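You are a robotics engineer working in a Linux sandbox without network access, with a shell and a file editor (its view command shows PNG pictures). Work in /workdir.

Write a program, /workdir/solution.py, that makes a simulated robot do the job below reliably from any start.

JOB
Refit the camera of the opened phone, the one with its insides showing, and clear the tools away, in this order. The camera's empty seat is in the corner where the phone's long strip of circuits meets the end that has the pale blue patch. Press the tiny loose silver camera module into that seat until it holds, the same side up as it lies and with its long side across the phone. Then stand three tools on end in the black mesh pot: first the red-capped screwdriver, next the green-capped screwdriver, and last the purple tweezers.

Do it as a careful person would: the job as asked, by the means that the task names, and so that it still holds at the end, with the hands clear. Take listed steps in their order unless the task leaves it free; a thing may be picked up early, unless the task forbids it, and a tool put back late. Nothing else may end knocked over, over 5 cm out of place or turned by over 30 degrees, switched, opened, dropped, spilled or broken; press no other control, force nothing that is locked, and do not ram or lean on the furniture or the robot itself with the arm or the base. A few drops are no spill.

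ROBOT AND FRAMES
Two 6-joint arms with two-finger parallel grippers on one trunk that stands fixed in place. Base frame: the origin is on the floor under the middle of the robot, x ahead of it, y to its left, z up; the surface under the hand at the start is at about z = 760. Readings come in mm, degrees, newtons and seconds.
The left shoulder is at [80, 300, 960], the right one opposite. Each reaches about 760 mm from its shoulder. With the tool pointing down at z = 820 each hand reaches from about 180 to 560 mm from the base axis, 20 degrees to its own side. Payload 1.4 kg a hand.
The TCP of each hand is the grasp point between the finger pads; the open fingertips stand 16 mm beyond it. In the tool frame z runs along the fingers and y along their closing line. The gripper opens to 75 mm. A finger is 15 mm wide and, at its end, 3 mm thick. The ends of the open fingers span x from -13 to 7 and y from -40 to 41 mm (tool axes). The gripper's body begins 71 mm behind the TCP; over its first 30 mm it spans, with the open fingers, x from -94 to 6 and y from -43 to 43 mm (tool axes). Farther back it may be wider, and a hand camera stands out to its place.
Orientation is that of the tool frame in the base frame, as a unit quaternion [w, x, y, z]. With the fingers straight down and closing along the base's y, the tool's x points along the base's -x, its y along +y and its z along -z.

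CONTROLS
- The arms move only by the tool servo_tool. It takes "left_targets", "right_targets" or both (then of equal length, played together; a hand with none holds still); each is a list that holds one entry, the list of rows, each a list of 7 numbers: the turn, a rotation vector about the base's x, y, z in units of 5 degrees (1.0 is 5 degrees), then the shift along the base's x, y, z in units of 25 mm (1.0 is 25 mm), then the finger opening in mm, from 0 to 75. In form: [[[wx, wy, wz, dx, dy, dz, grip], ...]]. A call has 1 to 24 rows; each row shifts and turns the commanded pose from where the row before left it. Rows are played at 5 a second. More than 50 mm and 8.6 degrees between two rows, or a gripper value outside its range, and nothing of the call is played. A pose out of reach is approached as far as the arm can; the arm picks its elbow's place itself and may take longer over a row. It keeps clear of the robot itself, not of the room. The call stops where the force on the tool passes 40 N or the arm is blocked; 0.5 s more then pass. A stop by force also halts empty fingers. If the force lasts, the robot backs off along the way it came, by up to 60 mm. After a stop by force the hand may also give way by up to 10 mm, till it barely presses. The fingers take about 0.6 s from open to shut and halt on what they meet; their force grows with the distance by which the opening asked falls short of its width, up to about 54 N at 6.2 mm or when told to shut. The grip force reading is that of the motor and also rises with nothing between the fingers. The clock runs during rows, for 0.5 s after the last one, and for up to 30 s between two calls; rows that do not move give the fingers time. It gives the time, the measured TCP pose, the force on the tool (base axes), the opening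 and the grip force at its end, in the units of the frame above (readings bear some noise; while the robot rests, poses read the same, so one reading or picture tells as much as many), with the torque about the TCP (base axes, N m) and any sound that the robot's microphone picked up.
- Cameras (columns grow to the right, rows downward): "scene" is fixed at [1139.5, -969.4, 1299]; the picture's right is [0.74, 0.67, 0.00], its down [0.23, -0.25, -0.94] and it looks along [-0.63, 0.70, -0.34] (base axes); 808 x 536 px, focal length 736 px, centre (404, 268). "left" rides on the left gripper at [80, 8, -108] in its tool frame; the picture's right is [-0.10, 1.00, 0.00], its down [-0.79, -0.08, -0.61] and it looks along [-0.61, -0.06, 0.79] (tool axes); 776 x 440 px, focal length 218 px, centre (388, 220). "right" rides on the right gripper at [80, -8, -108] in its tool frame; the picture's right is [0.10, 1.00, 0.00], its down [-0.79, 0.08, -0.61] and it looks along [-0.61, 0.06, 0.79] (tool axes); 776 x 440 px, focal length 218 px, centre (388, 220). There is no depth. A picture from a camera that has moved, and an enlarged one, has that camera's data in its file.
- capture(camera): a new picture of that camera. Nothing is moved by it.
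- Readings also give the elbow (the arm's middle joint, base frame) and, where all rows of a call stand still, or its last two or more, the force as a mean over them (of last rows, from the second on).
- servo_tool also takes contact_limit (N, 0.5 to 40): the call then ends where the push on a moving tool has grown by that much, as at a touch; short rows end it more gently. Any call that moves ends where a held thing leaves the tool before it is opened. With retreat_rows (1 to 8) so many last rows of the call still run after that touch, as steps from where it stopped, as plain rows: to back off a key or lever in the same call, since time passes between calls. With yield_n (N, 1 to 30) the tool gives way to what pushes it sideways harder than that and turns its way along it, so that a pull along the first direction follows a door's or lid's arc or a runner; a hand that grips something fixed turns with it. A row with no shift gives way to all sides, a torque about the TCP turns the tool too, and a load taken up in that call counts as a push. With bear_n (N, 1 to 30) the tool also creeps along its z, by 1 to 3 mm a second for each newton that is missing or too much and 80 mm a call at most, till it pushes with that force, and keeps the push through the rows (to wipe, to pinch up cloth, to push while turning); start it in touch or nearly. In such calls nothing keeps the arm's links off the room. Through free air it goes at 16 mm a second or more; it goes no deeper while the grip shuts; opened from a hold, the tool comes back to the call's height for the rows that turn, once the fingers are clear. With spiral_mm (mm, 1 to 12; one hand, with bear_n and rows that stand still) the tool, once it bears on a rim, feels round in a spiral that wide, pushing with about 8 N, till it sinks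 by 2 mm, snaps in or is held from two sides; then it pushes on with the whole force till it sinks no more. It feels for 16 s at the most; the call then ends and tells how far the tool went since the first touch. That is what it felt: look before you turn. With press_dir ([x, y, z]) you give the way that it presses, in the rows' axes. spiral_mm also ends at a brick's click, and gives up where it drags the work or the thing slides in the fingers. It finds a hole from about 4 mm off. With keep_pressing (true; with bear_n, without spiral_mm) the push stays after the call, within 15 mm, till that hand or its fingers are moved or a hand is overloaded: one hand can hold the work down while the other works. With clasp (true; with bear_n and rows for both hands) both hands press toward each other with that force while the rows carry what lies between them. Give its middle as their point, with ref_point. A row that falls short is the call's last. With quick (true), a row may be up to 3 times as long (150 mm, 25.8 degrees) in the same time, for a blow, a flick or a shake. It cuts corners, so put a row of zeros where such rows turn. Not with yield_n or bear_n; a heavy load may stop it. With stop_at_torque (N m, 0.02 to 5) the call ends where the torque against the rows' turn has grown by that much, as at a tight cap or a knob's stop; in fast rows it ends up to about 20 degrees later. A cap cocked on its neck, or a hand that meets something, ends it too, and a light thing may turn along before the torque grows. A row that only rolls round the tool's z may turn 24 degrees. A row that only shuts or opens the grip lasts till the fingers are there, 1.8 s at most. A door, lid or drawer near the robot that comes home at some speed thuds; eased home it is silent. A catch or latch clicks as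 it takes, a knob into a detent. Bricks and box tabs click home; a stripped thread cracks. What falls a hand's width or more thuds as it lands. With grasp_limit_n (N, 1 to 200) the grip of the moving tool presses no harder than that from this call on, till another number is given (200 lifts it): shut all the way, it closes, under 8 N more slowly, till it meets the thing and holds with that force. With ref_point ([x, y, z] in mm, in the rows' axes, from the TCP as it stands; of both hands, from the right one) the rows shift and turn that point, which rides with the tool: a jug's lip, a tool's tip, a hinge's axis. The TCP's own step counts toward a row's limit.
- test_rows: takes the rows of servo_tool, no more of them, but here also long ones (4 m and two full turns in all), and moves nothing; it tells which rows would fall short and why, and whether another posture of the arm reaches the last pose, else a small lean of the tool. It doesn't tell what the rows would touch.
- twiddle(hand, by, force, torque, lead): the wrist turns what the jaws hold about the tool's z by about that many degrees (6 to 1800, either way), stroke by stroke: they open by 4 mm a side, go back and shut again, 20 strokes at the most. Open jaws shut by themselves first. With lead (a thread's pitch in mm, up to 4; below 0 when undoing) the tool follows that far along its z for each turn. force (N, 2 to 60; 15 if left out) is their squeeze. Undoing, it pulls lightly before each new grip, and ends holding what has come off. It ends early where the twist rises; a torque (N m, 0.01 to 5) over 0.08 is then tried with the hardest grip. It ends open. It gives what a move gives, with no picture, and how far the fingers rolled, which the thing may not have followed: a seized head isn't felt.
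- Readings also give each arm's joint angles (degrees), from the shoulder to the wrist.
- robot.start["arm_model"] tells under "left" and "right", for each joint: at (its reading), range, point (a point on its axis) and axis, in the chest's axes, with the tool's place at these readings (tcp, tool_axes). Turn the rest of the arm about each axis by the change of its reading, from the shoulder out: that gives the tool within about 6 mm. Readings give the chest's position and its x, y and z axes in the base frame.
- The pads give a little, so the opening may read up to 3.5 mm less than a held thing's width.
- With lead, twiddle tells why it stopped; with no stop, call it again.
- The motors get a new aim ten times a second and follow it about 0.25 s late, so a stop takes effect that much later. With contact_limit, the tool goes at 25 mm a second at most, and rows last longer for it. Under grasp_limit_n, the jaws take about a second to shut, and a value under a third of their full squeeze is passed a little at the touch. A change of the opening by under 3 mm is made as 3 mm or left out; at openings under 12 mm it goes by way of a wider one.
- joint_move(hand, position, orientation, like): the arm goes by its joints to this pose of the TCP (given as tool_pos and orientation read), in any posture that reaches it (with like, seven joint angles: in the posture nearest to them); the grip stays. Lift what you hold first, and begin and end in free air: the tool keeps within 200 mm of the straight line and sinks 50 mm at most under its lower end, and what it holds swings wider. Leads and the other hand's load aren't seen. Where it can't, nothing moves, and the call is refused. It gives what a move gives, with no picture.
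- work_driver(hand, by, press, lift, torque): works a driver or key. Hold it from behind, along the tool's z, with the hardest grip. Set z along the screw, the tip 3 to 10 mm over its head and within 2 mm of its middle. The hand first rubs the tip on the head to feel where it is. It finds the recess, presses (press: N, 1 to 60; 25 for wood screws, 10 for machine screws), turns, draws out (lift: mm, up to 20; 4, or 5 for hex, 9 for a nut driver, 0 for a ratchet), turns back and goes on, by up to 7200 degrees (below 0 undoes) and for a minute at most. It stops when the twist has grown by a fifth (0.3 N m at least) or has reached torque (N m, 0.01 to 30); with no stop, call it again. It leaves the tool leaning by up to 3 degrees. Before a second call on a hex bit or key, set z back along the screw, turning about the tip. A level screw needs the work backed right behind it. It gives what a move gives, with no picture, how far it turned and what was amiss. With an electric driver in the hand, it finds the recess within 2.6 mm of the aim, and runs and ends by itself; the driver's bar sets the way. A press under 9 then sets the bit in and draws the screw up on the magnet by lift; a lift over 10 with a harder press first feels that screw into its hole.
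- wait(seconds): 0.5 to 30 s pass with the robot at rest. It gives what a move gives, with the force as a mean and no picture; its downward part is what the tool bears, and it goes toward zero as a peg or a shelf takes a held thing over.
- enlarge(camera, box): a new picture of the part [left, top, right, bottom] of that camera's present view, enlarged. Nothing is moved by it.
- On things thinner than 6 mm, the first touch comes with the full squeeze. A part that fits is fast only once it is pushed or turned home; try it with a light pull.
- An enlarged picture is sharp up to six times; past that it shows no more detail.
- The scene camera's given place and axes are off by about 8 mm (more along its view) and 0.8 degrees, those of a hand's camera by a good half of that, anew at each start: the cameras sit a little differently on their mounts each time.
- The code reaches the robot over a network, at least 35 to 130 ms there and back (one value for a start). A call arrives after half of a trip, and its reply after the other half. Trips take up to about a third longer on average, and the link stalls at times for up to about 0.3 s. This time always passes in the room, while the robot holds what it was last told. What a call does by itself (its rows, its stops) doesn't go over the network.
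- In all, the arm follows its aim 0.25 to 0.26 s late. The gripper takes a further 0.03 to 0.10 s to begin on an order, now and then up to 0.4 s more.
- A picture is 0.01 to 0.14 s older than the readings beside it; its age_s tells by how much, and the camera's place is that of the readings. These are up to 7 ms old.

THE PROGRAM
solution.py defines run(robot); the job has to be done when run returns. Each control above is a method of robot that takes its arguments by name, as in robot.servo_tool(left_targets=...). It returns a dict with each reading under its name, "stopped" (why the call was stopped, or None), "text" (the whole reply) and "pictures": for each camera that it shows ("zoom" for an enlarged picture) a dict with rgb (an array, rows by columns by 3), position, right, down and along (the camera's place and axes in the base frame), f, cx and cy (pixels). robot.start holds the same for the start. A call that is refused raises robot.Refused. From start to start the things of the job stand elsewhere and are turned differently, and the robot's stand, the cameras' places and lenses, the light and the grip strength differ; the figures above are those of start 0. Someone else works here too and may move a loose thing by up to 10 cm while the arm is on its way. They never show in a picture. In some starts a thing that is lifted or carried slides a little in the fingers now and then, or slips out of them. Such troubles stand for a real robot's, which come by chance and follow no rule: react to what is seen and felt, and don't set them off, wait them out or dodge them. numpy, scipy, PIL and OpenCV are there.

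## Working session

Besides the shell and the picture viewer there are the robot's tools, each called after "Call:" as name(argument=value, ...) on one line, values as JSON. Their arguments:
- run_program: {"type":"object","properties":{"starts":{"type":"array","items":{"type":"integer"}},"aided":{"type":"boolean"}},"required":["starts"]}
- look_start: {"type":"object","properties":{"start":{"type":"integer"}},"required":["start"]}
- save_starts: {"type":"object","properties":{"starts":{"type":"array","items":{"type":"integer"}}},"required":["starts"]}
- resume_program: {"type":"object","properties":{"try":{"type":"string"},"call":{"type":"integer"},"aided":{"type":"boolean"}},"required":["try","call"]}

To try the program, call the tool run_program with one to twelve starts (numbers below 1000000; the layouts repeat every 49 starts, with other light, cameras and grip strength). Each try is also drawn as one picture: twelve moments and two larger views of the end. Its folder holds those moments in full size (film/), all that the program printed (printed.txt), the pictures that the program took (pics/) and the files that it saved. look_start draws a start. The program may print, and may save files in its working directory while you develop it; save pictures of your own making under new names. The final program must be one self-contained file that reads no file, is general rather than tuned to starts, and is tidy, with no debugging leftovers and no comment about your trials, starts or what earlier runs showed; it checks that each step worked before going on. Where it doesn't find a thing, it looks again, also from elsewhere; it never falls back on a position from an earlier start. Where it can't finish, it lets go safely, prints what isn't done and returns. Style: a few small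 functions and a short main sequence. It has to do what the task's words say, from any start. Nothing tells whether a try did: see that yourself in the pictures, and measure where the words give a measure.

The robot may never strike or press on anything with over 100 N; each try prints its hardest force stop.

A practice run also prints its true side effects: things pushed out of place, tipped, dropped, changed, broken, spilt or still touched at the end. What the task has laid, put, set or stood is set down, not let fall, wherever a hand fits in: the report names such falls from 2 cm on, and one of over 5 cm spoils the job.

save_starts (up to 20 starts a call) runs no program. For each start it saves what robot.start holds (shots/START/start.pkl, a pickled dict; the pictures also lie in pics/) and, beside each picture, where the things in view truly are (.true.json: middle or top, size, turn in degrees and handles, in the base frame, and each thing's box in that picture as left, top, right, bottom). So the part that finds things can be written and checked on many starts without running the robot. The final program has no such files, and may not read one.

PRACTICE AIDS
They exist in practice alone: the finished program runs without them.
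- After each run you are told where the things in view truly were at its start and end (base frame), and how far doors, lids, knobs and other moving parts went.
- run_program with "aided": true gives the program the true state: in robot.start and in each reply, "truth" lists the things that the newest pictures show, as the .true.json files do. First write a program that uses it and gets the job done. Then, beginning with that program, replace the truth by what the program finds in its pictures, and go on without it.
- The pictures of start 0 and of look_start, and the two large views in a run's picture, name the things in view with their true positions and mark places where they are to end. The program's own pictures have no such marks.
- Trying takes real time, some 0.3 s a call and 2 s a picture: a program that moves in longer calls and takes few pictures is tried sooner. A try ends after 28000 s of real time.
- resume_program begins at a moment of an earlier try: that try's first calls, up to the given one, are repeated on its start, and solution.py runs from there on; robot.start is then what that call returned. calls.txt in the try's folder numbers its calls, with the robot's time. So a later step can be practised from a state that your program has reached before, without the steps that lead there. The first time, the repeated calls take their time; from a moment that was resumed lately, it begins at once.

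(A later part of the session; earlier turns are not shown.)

```bash
cd /workdir && cat src/e_bench.py
```

```text
# ---------------------------------------------------------------- the bench and the room on it

POT_FLOOR, POT_RIM, WALL, CLUTTER = 767.0, 858.0, 35.0, 22.0
POT_WALL = np.array([[*turn("z", angle)[:2, 0] * 39, z]
                     for angle in range(0, 360, 8) for z in np.linspace(POT_FLOOR, POT_RIM, 12)])
OVERVIEW = [(350, -370, 935, -10, 0), (350, -160, 935, 20, 0), (430, -260, 935, 0, 10),
            (530, -370, 945, -10, 25), (530, -170, 945, 15, 25)]
# What the log of red, green and blue must exceed the mat's by, in each of two mixes, to count as a tool's colour.
COLOURS = {RED: [(1.7, -1.7, 0), (1.4, 0, -1.4)], GREEN: [(-9, 9, 0), (0, 2.5, -2.5)],
           TWEEZERS: [(3.5, -3.5, 0), (0, -4.5, 4.5)]}


@cache
def hand_faces(opening):
    return [ConvexHull(part).equations for part in hand_parts(opening)]


def gap(tool, opening, points):
    """The least distance between the hand and the points."""
    near = apply(np.linalg.inv(tool), points)
    return min((near @ faces[:, :3].T + faces[:, 3]).max(1).min() for faces in hand_faces(opening))


def clutter_in(views):
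    """A map of the bench in 2 mm cells: 0 where the mat is bare, else 1."""
    seen = mosaic(views, bench_grid(2.0, 2.0))
    cues = [cue(seen, 2) for cue in (lightness, redness, warmth)]
    light, red, warm = (cue - np.nanmedian(cue[40:-40, 50:-50]) for cue in cues)
    edges = cv2.morphologyEx(np.nan_to_num(light), cv2.MORPH_GRADIENT, np.ones((3, 3))) > 0.25
    return cv2.medianBlur(np.uint8(~((np.hypot(red, warm) < 0.11) & (light < 0.55)) | edges), 5)


def disc(radius):
    return cv2.getStructuringElement(cv2.MORPH_ELLIPSE, (radius + 1, radius + 1))


def on_map(values, points):
    cells = np.round((points[..., :2] - bench_grid(2.0, 2.0)[0, 0, :2]) / 2).astype(int)
    cells = cells.clip(0, np.array(values.shape) - 1)
    return values[cells[..., 0], cells[..., 1]]


def tools_in(views, pot):
    """The tools whose colour all views show at one spot about the pot's rim, each with that spot."""
    spots = np.array([level_grid([*pot[:2, 3], z], 54, 2.0) for z in range(848, 892, 2)])
    seen = np.log(np.array([[view.sample(layer) for layer in spots] for view in views]) + 12.0)
    seen -= np.nanmedian(np.log(mosaic(views, bench_grid(2.0, 8.0)) + 12.0), axis=(0, 1))
    shown, found = np.isfinite(seen[..., 0]).sum(0), {}
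    for thing, mixes in COLOURS.items():
        coloured = maximum_filter((seen @ np.transpose(mixes)).min(-1) > 1, (1, 3, 3, 3)).sum(0)
        there = spots[(coloured >= 2) & (coloured > 0.7 * shown)]
        log("   in pot", thing.name, len(there), there.mean(0) if len(there) else "")  #D
        if len(there) > 50:
            found[thing] = np.median(there, axis=0)
    return found


class Bench:
    """What the latest pictures tell of the bench, and ways of the hand over it."""

    def __init__(self, arm):
        self.arm, self.views, self.heights, self.bulky, self.pot, self.standing = arm, [], None, None, None, {}
        self.pot_foot, self.level, self.hold, self.taken_at = None, POT_RIM + 15, None, None
        self.chance, self.potted, self.bare_phone, self.misses = np.random.default_rng(0), None, None, 0

    def look_over(self):
        """Take new pictures of the whole bench, each time from slightly different places."""
        self.views, scene = [], None
        for x, y, z, yaw, pitch in OVERVIEW[::self.chance.choice([1, -1])]:
            dx, dy, spin = self.chance.uniform(-20, 20, 3)
            self.travel(self.raised(pose([x + dx, y + dy, z], pointing(yaw + spin, pitch))))
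            self.views.append(self.arm.look())
            scene = scene or SceneView(self.arm)
        dump(self.views, "over")  #D
        clutter, self.pot = clutter_in(self.views), self.find(POT)
        self.heights, self.bulky = np.float32(CLUTTER * clutter), cv2.dilate(cv2.erode(clutter, disc(20)), disc(24))
        self.standing, self.pot_foot = tools_in(self.views, self.pot), self.foot_of_pot(scene, 8.0)
        log("foot seen", np.isfinite(self.pot_foot).mean())  #D

    def find(self, thing):
        place, score = locate(self.views, thing)
        log("find", thing.name, fmt(place), score)  #D
        if score < thing.least:
            raise Failed(f"the {thing.name} is not to be seen")
        return place

    def foot_of_pot(self, scene, margin):
        """The warmth of colour that the fixed camera shows where the pot was found."""
        dump([scene], "scene")  #D
        return cv2.GaussianBlur(warmth(scene.sample(level_grid(self.pot[:3, 3], 66, 2.0), margin), 2), (9, 9), 2)

    def pot_moved(self):
        """Whether the blue mat now shows where the pot stood."""
        bared = (self.pot_foot - self.foot_of_pot(SceneView(self.arm), 0.0) > 0.1).sum()
        log("pot bared", bared)  #D
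        return bared > 350

    def check_pot(self):
        if self.pot_moved():
            raise Failed("the pot has been moved")

    def mark(self, thing, place):
        """Put the relief of a thing that was found on the map of heights."""
        x, y, _ = np.moveaxis(apply(np.linalg.inv(place), bench_grid(2.0, 2.0)), -1, 0)
        unmarked = self.heights % CLUTTER == 0
        for x0, x1, y0, y1, height in thing.relief:
            self.heights[unmarked & (x0 < x) & (x < x1) & (y0 < y) & (y < y1)] = height

    def height_at(self, points, within=0):
        """How high things may stand over the mat at these points, or within that distance of them."""
        return on_map(cv2.dilate(self.heights, disc(within)), points)

    def room_beside(self, tool, opening):
        """How far the hand stays from the pot and the wall."""
        to_wall = WALL - apply(tool, np.vstack(hand_parts(opening)))[:, 1].max()
        return min(to_wall, gap(tool, opening, POT_WALL + [*self.pot[:2, 3], 0]))

    def room(self, tool, opening):
        """How far the hand stays from the pot, the wall and the low things on the bench; negative out of reach."""
        if not self.arm.reaches(tool, 8.0):
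            return -99.0
        over_bench = apply(tool, np.vstack(hand_parts(opening)[2:]))[:, 2].min() - TABLE
        return min(self.room_beside(tool, opening), over_bench - 16)

    def load(self):
        """Points of the held thing's underside, in the tool frame."""
        underside = level_grid(-self.hold.thing.height * UP, np.subtract(self.hold.thing.half, 4), 8.0)
        return apply(np.linalg.inv(self.hold.tool), underside.reshape(-1, 3))

    def raised(self, tool, level=None):
        """The pose lifted until the hand and its load are over that level, and drawn in as far as the arm needs."""
        points = np.vstack(hand_parts(0) + ([self.load()] if self.arm.holding() else []))
        tool = shifted(tool, UP * max(0.0, (level or self.level) - apply(tool, points)[:, 2].min()))
        outward = turn("z", bearing_of(tool))[:, 0]
        drawn_in = (shifted(tool, by * outward) for by in sorted(range(-120, 120, 5), key=abs))
        return next((drawn for drawn in drawn_in if self.arm.reaches(drawn)), tool)

    def cruising(self, tool):
        """The pose raised for travel; further with a long tool, whose tip dips while it is turned upright."""
        if not self.arm.holding() or self.hold.thing.small:
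            return self.raised(tool)
        return self.raised(tool, self.level + 20 + 20 * abs((tool @ np.linalg.inv(self.hold.tool))[2, 0]))

    def travel(self, goal):
        """Up, across and down, high over all things."""
        for stop in (self.cruising(self.arm.tool()), self.cruising(goal), goal):
            self.arm.settle(stop, 7.0, 3)

    def routes(self, start, goal):
        """Curved ways between two poses; first those that are short and lead most over bare mat."""
        share = np.linspace(0, 1, 25)[:, None]
        bends = self.chance.normal(0, 1, (2, 1500, 1, 3)) * np.linspace(0, 110, 1500)[:, None, None] * [1, 1, 0]
        bends = 3 * share * (1 - share) * bends
        curves = (1 - share) * (start[:3, 3] + bends[0]) + share * (goal[:3, 3] + bends[1])
        lengths = np.linalg.norm(np.diff(curves, axis=1), axis=2)
        costs = (lengths * (1 + 3 * np.sqrt(self.height_at(curves[:, 1:], 10)))).sum(1)
        spin = spin_between(start, goal)
        for curve in curves[np.argsort(costs)[np.unique(np.geomspace(1, 700, 30).astype(int)) - 1]]:
            for turned in np.clip([1.3 * share, 3 * share, 3 * share - 2], 0, 1)[..., 0]:
                yield [pose(spot, turn("z", (part - 1) * spin) @ goal[:3, :3]) for spot, part in zip(curve, turned)]

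    def lifts_for(self, route):
        """How far each pose of the route must rise for the hand and its load to clear all things; may be infinite."""
        load = self.load()
        swept = np.array([apply(tool, load) for tool in route])
        if np.linalg.norm(swept[..., :2] - self.pot[:2, 3], axis=-1).min() < 44:
            return np.full(len(route), np.inf)
        lifts = (TABLE + self.height_at(swept, 10) + 3 - swept[..., 2]).max(1).clip(0)
        for index, tool in enumerate(route):
            lifts[index] = next((lift for lift in np.arange(lifts[index], 60, 12)
                                 if self.room(shifted(tool, lift * UP), round(self.arm.opening)) > 5), np.inf)
            if np.isinf(lifts[index]):
                break
        return maximum_filter(lifts, 5)

    def carry(self, goal):
        """Bring the load over the goal low, so that it can't fall far, but with room for a long tool's end to droop."""
        level = TABLE + (15 if self.hold.thing.small else 65)
        up, over = (self.raised(tool, level) for tool in (self.arm.tool(), goal))
        least, best = np.inf, None
        for rank, route in enumerate(self.routes(up, over)):
            if rank < least and rank + (lifts := self.lifts_for(route)).sum() / 2 < least:
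                least, best = rank + lifts.sum() / 2, [shifted(tool, lift * UP) for tool, lift in zip(route, lifts)]
        if best is None:
            log("carry high")  #D
            return self.travel(self.raised(goal))
        log("carry", least, fmt(goal), "lifts", np.array([b[2, 3] - up[2, 3] for b in best[::2]]).round())  #D
        self.arm.settle(best[0], 1.5, 4)
        # The hand may sink as the joints' friction turns round; each leg makes up for that.
        for leg in (best[:3], best[2:7], best[6:15], best[14:]):
            surplus = max(0.0, (self.arm.tool() - leg[0])[2, 3])
            log("   leg", (self.arm.tool() - leg[0])[:3, 3])  #D
            self.arm.move(*(shifted(tool, surplus * UP) for tool in leg[2::2]))
        log("   leg end", (self.arm.tool() - best[-1])[:3, 3])  #D


# ---------------------------------------------------------------- planning

# A way to take a thing from above: the pose of the tool in the thing's frame, with the fingertips on the bench.
Grip = namedtuple("Grip", "thing tool along pitch width opening cost")
# From a grip to where the camera sees that spot in front of the fingertips: from above, and from close beside it.
STAND_OFF, BESIDE = pose([-4, 0, -30]), pose([-12, 0, -4])


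def grips_of(thing, flat=True, lean=0):
    """All ways to take the thing; a module that doesn't lie flat on the mat is also taken off its middle."""
    if thing.small:
        holds = [(along, spin, 16 if spin % 180 else 10)
                 for along in ((0,) if flat else (0, -6, 6)) for spin in (0, 90, 180, 270)]
    else:
        holds = [(along, spin, 15 if thing is TWEEZERS else 9.5) for along in (-30, -5, 22) for spin in (0, 180)]
    pitches = (-20, -10) * thing.small + (0, 10, 20, 30, 36, 42)
    grips = []
    for (along, spin, width), pitch in product(holds, pitches):
        tips = turn("z", spin % 180) @ [along, 0, (1.0 if pitch else 0.0) + abs(lean) / 4 - thing.height]
        tool = pose(tips, pointing(spin, pitch, lean)) @ pose([-min(6, pitch / 5), 0, -16])
        cost = abs(pitch) / 4 + 2 * abs(lean) + (0 if flat else abs(along) / 2 + (16 - width))
        grips.append(Grip(thing, tool, along, pitch, width, round(width + (12 if flat else 8)), cost))
    return grips


# The module is tipped onto its long edge by taking it with the hand pitched forward and letting go pitched backward.
TIPPING = next(grip for grip in grips_of(BACK) if grip.pitch == 42 and grip.width == 16)
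TIPPED = pose([0, -1, 5], pointing(90, -35)) @ pose([-6, 0, -16])


def hand_cost(bench, place, grip, way_in=STAND_OFF):
    """How awkward it is to hold the thing at that place; infinite where the hand can't be."""
    tool = place @ grip.tool
    room = bench.room(tool, grip.opening)
    if room < 6 or bench.room(tool @ way_in, grip.opening) < 7:
        return np.inf
    to_tools = min([gap(tool, grip.opening, [top]) for top in bench.standing.values()], default=99.0)
    stretch, toward_wall = (40 - joints_of(tool)[2]) / 1.5, (tool[1, 3] - 100 * tool[1, 0] + 20) / 10
    return np.clip([20 - room, 20 - to_tools, stretch, toward_wall], 0, None).sum()


def crowding(bench, place, grip):
    """How much of the fingers would come down on something bulky, and so perhaps high, beside a tool."""
    blades = [(x, side * (grip.opening / 2 + y), 16) for x in range(-24, 8, 3) for y in (0, 4, 8) for side in (-1, 1)]
    return 0.0 if grip.thing.small else on_map(bench.bulky, apply(place @ grip.tool, blades)).mean()


def grip_cost(bench, place, grip):
    """The cost of taking the thing there, which grows where the fingers may land on something beside it."""
    fingers = [(x, side * (grip.opening / 2 + y), 16) for x in range(-12, 8, 3) for y in (0, 3, 6) for side in (-1, 1)]
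    ledges = bench.height_at(apply(place @ grip.tool, fingers)) - (place[2, 3] - TABLE - grip.thing.height)
    landing = 40 * np.clip(ledges / 2 - 0.5, 0, 1).mean() + 60 * crowding(bench, place, grip)
    return hand_cost(bench, place, grip) + grip.cost + landing


def cheapest(bench, choices):
    """The choice of (cost, ...) that costs least, with a little chance in it so that a second try differs."""
    possible = [choice for choice in choices if np.isfinite(choice[0])]
    return min(possible, key=lambda choice: choice[0] + bench.chance.uniform(0, 2), default=None)


def bare_spots(bench, thing, place):
    """(cost, pose) in which the thing could lie clear of all else: first those near it and far from the mat's edge."""
    around = level_grid([0, 0, 0], (thing.half[0] + 25, 45), 5.0).reshape(-1, 3)
    under = (np.abs(around[:, :2]) < (thing.half[0] + 8, 18)).all(1)
    edge = bench_grid(2.0, 2.0)[np.argmax((bench.heights[:, 70:-70] > 0).mean(1) < 0.6), 0, 0]
    spots = [pose([x, y, TABLE + thing.height], turn("z", yaw) @ place[:3, :3])
             for x, y, yaw in product(range(280, 621, 15), range(-420, -79, 15), range(0, 360, 20))]
    costs = [np.linalg.norm(spot[:3] - place[:3], axis=0) @ [1, 0, 0, 0.05] + max(0.0, edge + 110 - spot[0, 3]) / 5
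             for spot in spots]
    for index in np.argsort(costs):
        heights = bench.height_at(apply(spots[index], around))
        if heights[under].max() <= 1:
            yield costs[index] + 40 * heights.clip(0, 1).mean(), spots[index]


def turning_cost(grip, place, goal):
    """The cost of the hand's turn on a low carry, during which its body sweeps far over the bench."""
    return (spin_between(place @ grip.tool, goal @ grip.tool) / 45) ** 2 if grip.thing.small else 0.0


def regrip_cost(bench, onward, spot):
    """The cost of going on from the spot with the best of the onward (grip, goal)."""
    return min(hand_cost(bench, spot, grip) + grip.cost + 200 * crowding(bench, spot, grip)
               + turning_cost(grip, spot, goal) for grip, goal in onward)


def tipping_cost(bench, spot):
    """The cost of tipping the module over at the spot, which brings the hand's body down close to the bench."""
    under_body = bench.height_at(apply(spot, level_grid([0, 72, 0], (48, 72), 4.0)))
    if under_body.max() > 7 or not bench.arm.reaches(spot @ TIPPED, 8.0) or bench.room_beside(spot @ TIPPED, 28) < 15:
        return np.inf
    return hand_cost(bench, spot, TIPPING) + 5 * under_body.mean()


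def first_grips(bench, thing, place, flat):
    """(cost, grip) of the best ways to take the thing where it lies; for a tool the hand may lean off the pot."""
    grips = [grip for lean in ((0,) if thing.small else (0, -15, 15)) for grip in grips_of(thing, flat, lean)]
    first = [(cost + bench.chance.uniform(0, 2 if flat else 8), grip) for grip in grips
             if np.isfinite(cost := grip_cost(bench, place, grip))]
    return sorted(first, key=lambda choice: choice[0])[:30]


def plan_laying(bench, thing, place, first, cost_after):
    """One of the first (cost, grip), and a bare spot near the place for which cost_after(spot) is low."""
    choices = []
    for far, spot in bare_spots(bench, thing, place):
        if np.isfinite(later := far + cost_after(spot)):
            choice = cheapest(bench, [(cost + hand_cost(bench, spot, grip) + later, grip, spot)
                                      for cost, grip in first])
            choices += [choice] if choice else []
        if len(choices) == 60:
            break
    if not choices:
        raise Failed(f"the hand has no room to move the {thing.name}")
    return cheapest(bench, choices)[1:]


def endings(bench, thing, place, goals):
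    """(cost, grip, goal) for each grip in which the hand fits at one of the goals (cost, pose), the best first."""
    way_in, most_pitch = (BESIDE, 10) if thing.small else (STAND_OFF, 20)
    ends = [cheapest(bench, [(cost + hand_cost(bench, goal, grip, way_in) + turning_cost(grip, place, goal), grip, goal)
                             for cost, goal in goals]) for grip in grips_of(thing) if grip.pitch <= most_pitch]
    if not any(ends):
        raise Failed(f"the hand can't bring the {thing.name} to its place")
    return sorted(filter(None, ends), key=lambda end: end[0] + end[1].cost)


def plan(bench, thing, place, goals, flat):
    """A grip, one of the goals and True; or, where the grip has to change on the way, a grip, a spot and False."""
    ends = endings(bench, thing, place, goals)
    # A hand that is pitched backward runs out of reach in a wide turn.
    direct = cheapest(bench, [(cost + grip_cost(bench, place, grip), grip, goal) for cost, grip, goal in ends
                              if grip.pitch >= 0 or turning_cost(grip, place, goal) < 7])
    if direct and flat and crowding(bench, place, direct[1]) < 0.05:
        return *direct[1:], True
    onward = partial(regrip_cost, bench, [end[1:] for end in ends[:4]])
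    return *plan_laying(bench, thing, place, first_grips(bench, thing, place, flat), onward), False
```

```bash
cd /workdir && cat src/d_find.py && cat src/b_arm.py
```

```text
# ---------------------------------------------------------------- finding things

MAT, STEEL, BOARD = (75, 85, 105), (185, 187, 190), (52, 52, 50)
FLOOR, LENS, PURPLE, GOLD = (140, 146, 152), (30, 30, 32), (185, 110, 220), (200, 160, 60)


def tint(*weights):
    """A cue that mixes red, green and blue on a scale where the light's strength and colour only add a constant."""
    return lambda image, step: cv2.GaussianBlur(np.float32(np.log(image + 12.0) @ weights), (3, 3), 0.7)


lightness, redness, greenness, warmth = tint(0.33, 0.33, 0.33), tint(1, -1, 0), tint(-0.5, 1, -0.5), tint(0.5, 0.5, -1)


def outlines(image, step):
    """A cue for edges and thin lines, be they light or dark."""
    return cv2.GaussianBlur(np.sqrt(np.hypot(*np.gradient(lightness(image, step)))), None, 1.5 / step)


class Thing:
    """A thing as seen from above: the height of its face, the box that is compared, its cues and painted patches.

    A patch is (x from, x to, y from, y to, corner radius, colour); a tool's working end points along its +x.
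    The relief tells by such rectangles how high the thing stands in the fingers' way.
    """

    def __init__(self, name, height, half, cues, patches, yaws=360, least=0.6):
        self.name, self.height, self.half, self.cues, self.patches = name, height, half, cues, patches
        self.step, self.least, self.small = min(2.7, np.sqrt(np.prod(half)) / 13), least, max(half) < 20
        self.yaws = np.arange(0, yaws, 100 * self.step / max(half))
        self.relief = [(-half[0] - 3, half[0] + 3, -half[1] - 2, half[1] + 2, 1)]

    def drawn(self, step):
        spots = level_grid([0, 0, 0], self.half, step)[..., :2]
        image = np.zeros(spots.shape[:2] + (3,)) + MAT
        for x0, x1, y0, y1, radius, colour in self.patches:
            beyond = np.abs(spots - [(x0 + x1) / 2, (y0 + y1) / 2]) - [(x1 - x0) / 2 - radius, (y1 - y0) / 2 - radius]
            distance = np.linalg.norm(np.maximum(beyond, 0), axis=2) + np.minimum(beyond.max(2), 0) - radius
            image += np.clip(0.5 - distance / (1.5 * step), 0, 1)[..., None] * (colour - image)
        return image


def screwdriver(name, cap, cue):
    return Thing(name, 7, (68, 12), (lightness, cue), [
        (37, 63, -1.2, 1.2, 0, (110, 110, 110)), (10, 38, -3.8, 3.8, 0, STEEL), (-54, 22, -4.7, 4.7, 0, STEEL),
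        (-63, -52, -9.7, 9.7, 4, cap)])


PHONE = Thing("phone", 3, (82, 42), (lightness, outlines), [
    (-77.5, 77.5, -37, 37, 9, STEEL), (-75.5, 75.5, -35, 35, 7, FLOOR), (-60.5, 48, 13.5, 34, 0, BOARD),
    (48.5, 74.5, -33, 34, 3, BOARD), (-75.5, -53.5, -32, 6, 1, BOARD), (-73.6, -61.3, 10.2, 27.8, 0, BOARD),
    (-25.5, -2, 15, 33, 0, STEEL), (2.5, 14.5, 26, 33, 0, FLOOR), (-38.5, -18.5, -14, 7, 4, (155, 170, 195)),
    (-71.5, -62.5, -13, -1, 0, STEEL), (-60.5, -57, -29, -10, 0, FLOOR), (53.5, 67.5, 13, 25, 0, (165, 140, 105)),
    (50.5, 58.5, -7, 4, 0, FLOOR), (67.5, 74.5, -4, 6, 0, FLOOR)], least=0.5)
PHONE.relief = [(-84, 84, -44, 44, 1), (-78, 78, -38, 38, 7), (-74, 74, -34, 34, 1.5), (-59, 74, 13, 34, 4.5),
                (48, 74, -34, 34, 4.5), (-74, -53, -34, 8, 4.5)]
SEAT_IN_PHONE = pose([-68.5, 19, 0], turn("z", 90))
SEAT = Thing("seat", 1, (10.4, 7.2), (lightness,), [
    (-20, 20, -20, 20, 0, FLOOR), (-8.8, 8.8, -6.15, 6.15, 0, BOARD)], yaws=180)
POST = Thing("post", 2, (4, 4), (warmth,), [(-9, 9, -9, 9, 0, FLOOR), (-1.7, 1.7, -1.7, 1.7, 1.7, GOLD)])
MODULE = Thing("camera module", 3, (12, 9), (lightness, warmth), [
    (-8, 8, -5, 5, 0.8, (140, 138, 135)), (-6.7, -1.3, -2.7, 2.7, 2.7, LENS), (1.3, 6.7, -2.7, 2.7, 2.7, LENS)],
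    yaws=180, least=0.56)
LENSES = Thing("camera module", 3, (7.6, 4.4), (lightness,), MODULE.patches, yaws=180, least=0.78)
BACK = Thing("camera module", 3, (10, 7), (lightness, warmth), [(-8, 8, -5, 5, 0.3, (170, 170, 175))],
             yaws=180, least=0.86)
POT = Thing("pot", 6, (50, 50), (warmth,), [
    (-40, 40, -40, 40, 40, (45, 44, 41)), (-36, 36, -36, 36, 36, (60, 59, 55))], yaws=1, least=0.72)
RED = screwdriver("red-capped screwdriver", (175, 45, 55), redness)
GREEN = screwdriver("green-capped screwdriver", (110, 165, 70), greenness)
TWEEZERS = Thing("pair of purple tweezers", 5, (68, 12), (outlines, greenness), [
    (0, 42, -5.5, -3, 0, BOARD), (0, 42, 3, 5.5, 0, BOARD), (40, 60, -3, 3, 0, BOARD),
    (-64, -50, -3.3, 3.3, 3.3, PURPLE), (-57, -40, -5.3, 5.3, 5, PURPLE), (-47, 0, -7.3, 7.3, 7, PURPLE),
    (-10, 7, -6.2, 6.2, 2, PURPLE)], least=0.5)


def mosaic(views, grid):
    """The median of the colours that the views show at a grid of points."""
    samples = np.sort([view.sample(grid) for view in views], axis=0)
    count = np.isfinite(samples).sum(0, keepdims=True)
    return (np.take_along_axis(samples, (count - 1) // 2, 0) + np.take_along_axis(samples, count // 2, 0))[0] / 2


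def likeness(image, template):
    seen = np.isfinite(image)
    return max(0.0, np.corrcoef(image[seen], template[seen])[0, 1]) if seen.mean() > 0.3 else 0.0


def search(views, thing, centre, reach, yaws):
    """The pose within reach of centre, at one of the yaws, at which the views look most like the thing."""
    step = thing.step
    grid = level_grid(centre, reach + max(thing.half), step)
    seen, drawn = mosaic(views, grid), thing.drawn(step)
    seen = np.where(np.isfinite(seen), seen, np.nanmedian(seen, axis=(0, 1)))
    pairs = [(cue(seen, step), cue(drawn, step)) for cue in thing.cues]
    middle, best = (len(seen) - 1) / 2, (-1.0, pose(centre))
    for yaw in yaws:
        spin = cv2.getRotationMatrix2D((middle, middle), -yaw, 1)
        scores = [cv2.matchTemplate(cv2.warpAffine(image, spin, image.shape, borderMode=cv2.BORDER_REPLICATE), template,
                                    cv2.TM_CCOEFF_NORMED).clip(0) for image, template in pairs]
        _, score, _, corner = cv2.minMaxLoc(np.prod(scores, axis=0))
        if score > best[0]:
            offset = step * (np.array(corner[::-1]) + (np.array(drawn.shape[:2]) - 1) / 2 - middle)
            best = score, pose(grid.mean((0, 1)), turn("z", yaw)) @ pose([*offset, 0])
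    return best[1]


def refine(views, thing, guess):
    """The pose near guess that fits the views best, and how well it does (1 at most)."""
    step = max(thing.half) / 80
    templates, flat = [cue(thing.drawn(step), step) for cue in thing.cues], level_grid([0, 0, 0], thing.half, step)

    def moved(x):
        return guess @ pose([x[0], x[1], 0], turn("z", np.degrees(x[2] / max(thing.half))))

    def misfit(x):
        seen = mosaic(views, apply(moved(x), flat))
        scores = [likeness(cue(seen, step), template) for cue, template in zip(thing.cues, templates)]
        return -np.prod(scores) ** (1 / len(scores))

    options = dict(initial_simplex=2 * step * np.r_[np.zeros((1, 3)), np.eye(3)], xatol=step / 10, fatol=1e-3)
    best = minimize(misfit, np.zeros(3), method="Nelder-Mead", options=options)
    return moved(best.x), -best.fun


def locate(views, thing, centre=None, reach=250.0):
    """The thing's pose and its score, at any yaw and anywhere on the bench unless a centre is given."""
    centre = MIDDLE + thing.height * UP if centre is None else centre
    return refine(views, thing, search(views, thing, centre, reach, thing.yaws))


def confirm(view, thing, expected, least, reach=9.0):
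    """The exact pose of a thing that has to be seen about where it is expected."""
    place, score = refine([view], thing, search([view], thing, expected[:3, 3], reach, [yaw_of(expected)]))
    log("confirm", thing.name, fmt(np.linalg.inv(expected) @ place), score)  #D
    dump([view], "confirm")  #D
    if score < least or np.linalg.norm((place - expected)[:3, 3]) > 1.5 * reach:
        raise Unseen(f"the {thing.name} is not where it should be")
    return place


# ---------------------------------------------------------------- the arm and its camera

CAMERA_MOUNT = pose([79.8, -7.7, -107.8], turn("ZYX", [84.4, 0.0, -37.7]))
JOINT_PLAY = np.array([0.16, 0.03, 0.01, 0.01, 0.05, 0.035])
# Spread of the errors that calibrate() finds: five joint zeros, camera shift, camera turn, wrist sag.
ERROR_SPREAD = np.array([1.0, 1.0, 2.0, 2.0, 2.5, 3.5, 3.5, 3.5, 0.4, 0.4, 0.4, 0.1])


@cache
def hand_parts(opening):
    """Corners of the hand's convex parts in the tool frame: fingers, finger roots, body, motor, camera."""
    def prism(outline, side):
        return [(x, side * (opening / 2 + y), z) for x, z, thick in outline for y in (0, thick)]

    def box(xs, ys, zs):
        return [(x, y, z) for x in xs for y in ys for z in zs]

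    blade = [(6, 16, 3), (-8, 16, 3), (-13, 4, 6), (-52, -40, 18), (-52, -66, 26), (8, -66, 26), (7, 0, 8)]
    root = [(-52, -40, 18), (-92, -52, 26), (-92, -66, 26), (-52, -66, 26)]
    camera = [turn("y", angle) @ [21, y, 0] + [80, -8, -112] for angle in range(0, 360, 45) for y in (-16, 16)]
    return [np.array(part, float) for part in (
        prism(blade, 1), prism(blade, -1), prism(root, 1), prism(root, -1), box((-94, 6), (-45, 45), (-90, -66)),
        box((-90, -12), (-32, 32), (-200, -90)), camera)]


class View:
    """A picture of the hand's camera, with the joint angles at which it was taken."""

    def __init__(self, arm, picture):
        self.arm, self.rgb, self.joints, self.opening = arm, picture["rgb"], arm.joints + arm.play, arm.opening
        focal, column, row = picture["f"], picture["cx"] - 0.5, picture["cy"] - 0.5
        self.lens = np.array([[focal, 0, column], [0, focal, row], [0, 0, 1]])

    def camera(self):
        return self.arm.tool_at(self.joints) @ self.arm.mount()

    def pixels(self, points):
        seen = apply(np.linalg.inv(self.camera()), points) @ self.lens.T
        return seen[..., :2] / np.maximum(seen[..., 2:], 1e-3)

    def parts_in_view(self):
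        return [apply(self.arm.tool_at(self.joints), np.maximum(part, -140)) for part in hand_parts(self.opening)[:-1]]

    @lru_cache(32)
    def clear_of_robot(self, margin):
        mask = np.full(self.rgb.shape[:2], 255, np.uint8)
        for part in self.parts_in_view():
            cv2.fillConvexPoly(mask, cv2.convexHull(self.pixels(part).clip(-1e4, 1e4).astype(np.int32)), 0)
        return cv2.erode(mask, np.ones((3, 3)), iterations=max(1, round(margin * self.lens[0, 0] / 130)))

    def sample(self, grid, margin=2.0):
        """The colours seen at a grid of points; nan where the robot hides them or they are out of view."""
        where = self.pixels(grid).astype(np.float32)
        colours = cv2.remap(self.rgb, where, None, cv2.INTER_LINEAR).astype(np.float32)
        colours[cv2.remap(self.clear_of_robot(margin), where, None, cv2.INTER_NEAREST) == 0] = np.nan
        return colours


class SceneView(View):
    """A new picture of the fixed camera."""

    def __init__(self, arm):
        self.picture = arm.robot.capture(camera="scene")["pictures"]["scene"]
        super().__init__(arm, self.picture)

    def camera(self):
        return pose(self.picture["position"], np.transpose([self.picture[axis] for axis in ("right", "down", "along")]))

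    def parts_in_view(self):
        tool, (swing, lift) = self.arm.tool_at(self.joints), self.joints[:2]
        elbow = ARM_BASE + turn("ZY", [swing, lift]) @ UP * UPPER_ARM
        wrist = apply(tool, -WRIST_TO_TCP - [[0, 0, WRIST], [0, 0, 0]])
        return [[ARM_BASE, elbow], [elbow, *wrist], *(apply(tool, part) for part in hand_parts(self.opening))]


class Arm:
    """The right arm, moved and read in true poses rather than in the motors' readings."""

    def __init__(self, robot):
        self.robot, self.errors, self.stand = robot, np.zeros(len(ERROR_SPREAD)), np.eye(4)
        self.joints, self.play, self.grip, self.heard, self.stopped_at = None, np.zeros(6), 75.0, "", None
        self.note(robot.start)

    def note(self, reply):
        w, x, y, z = reply["right_orientation"]
        self.reading = pose(reply["right_tool_pos"], Rotation.from_quat([x, y, z, w]).as_matrix())
        joints = joints_of(self.reading)
        if self.joints is not None:
            self.play = np.clip(self.play - (joints - self.joints), -JOINT_PLAY, JOINT_PLAY)
        self.joints, self.opening = joints, reply["right_gripper_width"]
        self.clock, self.reply = reply["clock"], reply  #D
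        self.heard += " ".join(line for line in reply["text"].splitlines() if line.startswith("heard"))

    def joint_errors(self, joints):
        """What the joints' zeros and the arm's weight add to the angles that the motors read."""
        _, lift, elbow, flex, side, _ = np.radians(joints)
        pitch = np.pi - lift - elbow - flex
        hand = np.sin(pitch) * (1.0 + 0.55 * np.sin(side))
        forearm = hand + 5.8 * np.sin(lift + elbow - np.radians(ELBOW_ZERO))
        sag = np.array([0, 0.04 * (forearm + 9.2 * np.sin(lift)), 0.02 * forearm,
                        0.33 * hand + 0.1 * np.tanh(30 * hand), 0.6 * np.cos(pitch) * np.cos(side), 0])
        return np.r_[0, self.errors[:5]] + sag * (1 + self.errors[11])

    def tool_at(self, joints):
        return self.stand @ pose_of(joints + self.joint_errors(joints))

    def tool(self):
        return self.tool_at(self.joints + self.play)

    def mount(self):
        return CAMERA_MOUNT @ pose(self.errors[5:8], turn("xyz", self.errors[8:11]))

    def reading_for(self, tool):
        joints = joints_of(np.linalg.inv(self.stand) @ tool)
        return pose_of(joints - self.joint_errors(joints))

    def reaches(self, tool, margin=3.0):
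        return reachable(np.linalg.inv(self.stand) @ tool, 0.0) and reachable(self.reading_for(tool), margin)

    def holding(self):
        return self.grip == 0 and self.opening > 1.5

    def play_rows(self, steps, **options):
        """Play steps of (turn in degrees, shift in mm)."""
        rows = [[*(step[:3] / 5), *(step[3:] / 25), self.grip] for step in np.array(steps, float)]
        for first in range(0, len(rows), 24):
            reply = self.robot.servo_tool(right_targets=[np.array(rows[first:first + 24]).tolist()], **options)
            self.note(reply)
            if reply["stopped"]:
                self.note(self.robot.wait(seconds=1.0))
                self.stopped_at = self.tool()
                raise Stopped(reply["stopped"].split(";")[0])

    def follow(self, readings, **options):
        """Play a path, with a new call wherever the first joint turns back, so as to keep track of its play."""
        path = [self.reading, *readings]
        steps = [np.r_[Rotation.from_matrix(b[:3, :3] @ a[:3, :3].T).as_rotvec(degrees=True), b[:3, 3] - a[:3, 3]]
                 for a, b in zip(path, readings)]
        leftward = np.diff([joints_of(reading)[0] for reading in path]) > 0
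        for leg in np.split(np.array(steps), np.flatnonzero(np.diff(leftward)) + 1):
            self.play_rows(leg, **options)

    def move(self, *tools, step=25.0, **options):
        """Go through the poses without a stop."""
        if not all(self.reaches(tool, 0.5) for tool in tools):
            raise Failed("a pose is out of reach")
        stops = [self.reading, *map(self.reading_for, tools)]
        self.follow([on_way for start, goal in zip(stops, stops[1:]) for on_way in way(start, goal, step)], **options)

    def settle(self, tool, within, tries=12, **options):
        """Come to rest at a pose despite the joints' friction."""
        for attempt in range(tries):
            now = self.tool()
            miss = tool[:3, 3] - now[:3, 3]
            askew = Rotation.from_matrix(tool[:3, :3] @ now[:3, :3].T).magnitude() > np.radians(1.5 + within / 4)
            log("   settle", within, attempt, miss, askew) if within < 2 else 0  #D
            if not askew and np.linalg.norm(miss * [1, 1, 0.4]) < within * (1 + attempt / 12):
                return
            if askew or np.linalg.norm(miss) > 6:
                self.move(tool, step=25.0 if within > 5 else 12.0, **options)
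            else:
                self.nudge(miss)

    def nudge(self, by):
        """A small shift by the three big joints alone, since the wrist's joints move in jerks."""
        rates = [(pose_of(self.joints + 0.1 * unit) - self.reading)[:3, 3] / 0.1 for unit in np.eye(6)[:3]]
        self.follow([pose_of(self.joints + np.r_[np.linalg.solve(np.transpose(rates), by), 0, 0, 0])])

    def touch(self, tool):
        """Come down on a surface near the pose, in steps so as not to drift aside, and return the miss."""
        self.settle(shifted(tool, 9 * UP), 1.5, 5)
        for _ in range(5):
            miss = (tool - self.tool())[:3, 3]
            log("   step", -miss, self.reply["right_wrist_force"])  #D
            if miss[2] > -2.5:
                break
            self.nudge([*miss[:2], -2.5])
        self.bear(3)
        log("touch", (self.tool() - tool)[:3, 3])  #D
        return (self.tool() - tool)[:3, 3]

    def bear(self, force, rows=6, wipe=(0, 0), spin=0):
        """Creep down until the fingertips push with this force, and wipe and turn by that much a row."""
        self.play_rows([[0, 0, spin, *wipe, 0]] * rows, bear_n=force, press_dir=[0, 0, -1])
        log("   bear", force, "tip", apply(self.tool(), [0, 0, 16]), "yaw", yaw_of(self.tool()), self.reply["right_wrist_force"], odd(self.reply))  #D

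    def set_grip(self, opening, **options):
        if opening != self.grip:
            self.grip = float(opening)
            self.play_rows(np.zeros((3, 6)), **options)

    def look(self, at=None, zoom=1.0):
        """A picture from the hand's camera once the arm rests, enlarged about the point `at` if that is given."""
        for _ in range(6):
            before = self.joints
            self.note(self.robot.wait(seconds=0.5))
            log("   still moving", self.joints - before) if np.abs(self.joints - before).max() >= 0.2 else 0  #D
            if np.abs(self.joints - before).max() < 0.2:
                break
        if at is None:
            return View(self, self.robot.capture(camera="right")["pictures"]["right"])
        whole = View(self, self.robot.start["pictures"]["right"])
        size = np.array(whole.rgb.shape[1::-1])
        corner = np.clip(whole.pixels(at) - size / zoom / 2, 0, size - size / zoom - 0.01)
        reply = self.robot.enlarge(camera="right", box=[*corner.tolist(), *(corner + size / zoom).tolist()])
        return View(self, reply["pictures"]["zoom"])


def level_grid(centre, half, step, yaw=0.0):
    """Points of a level rectangle about centre; rows run along its x, columns along its y."""
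    xs, ys = (step * np.arange(-round(h / step), round(h / step) + 1) for h in np.broadcast_to(half, 2))
    return apply(pose(centre, turn("z", yaw)), np.stack(np.meshgrid(xs, ys, [0.0], indexing="ij"), -1)[:, :, 0])


@cache
def bench_grid(height, step=1.0):
    return level_grid(MIDDLE + height * UP, [280, 300], step)
```

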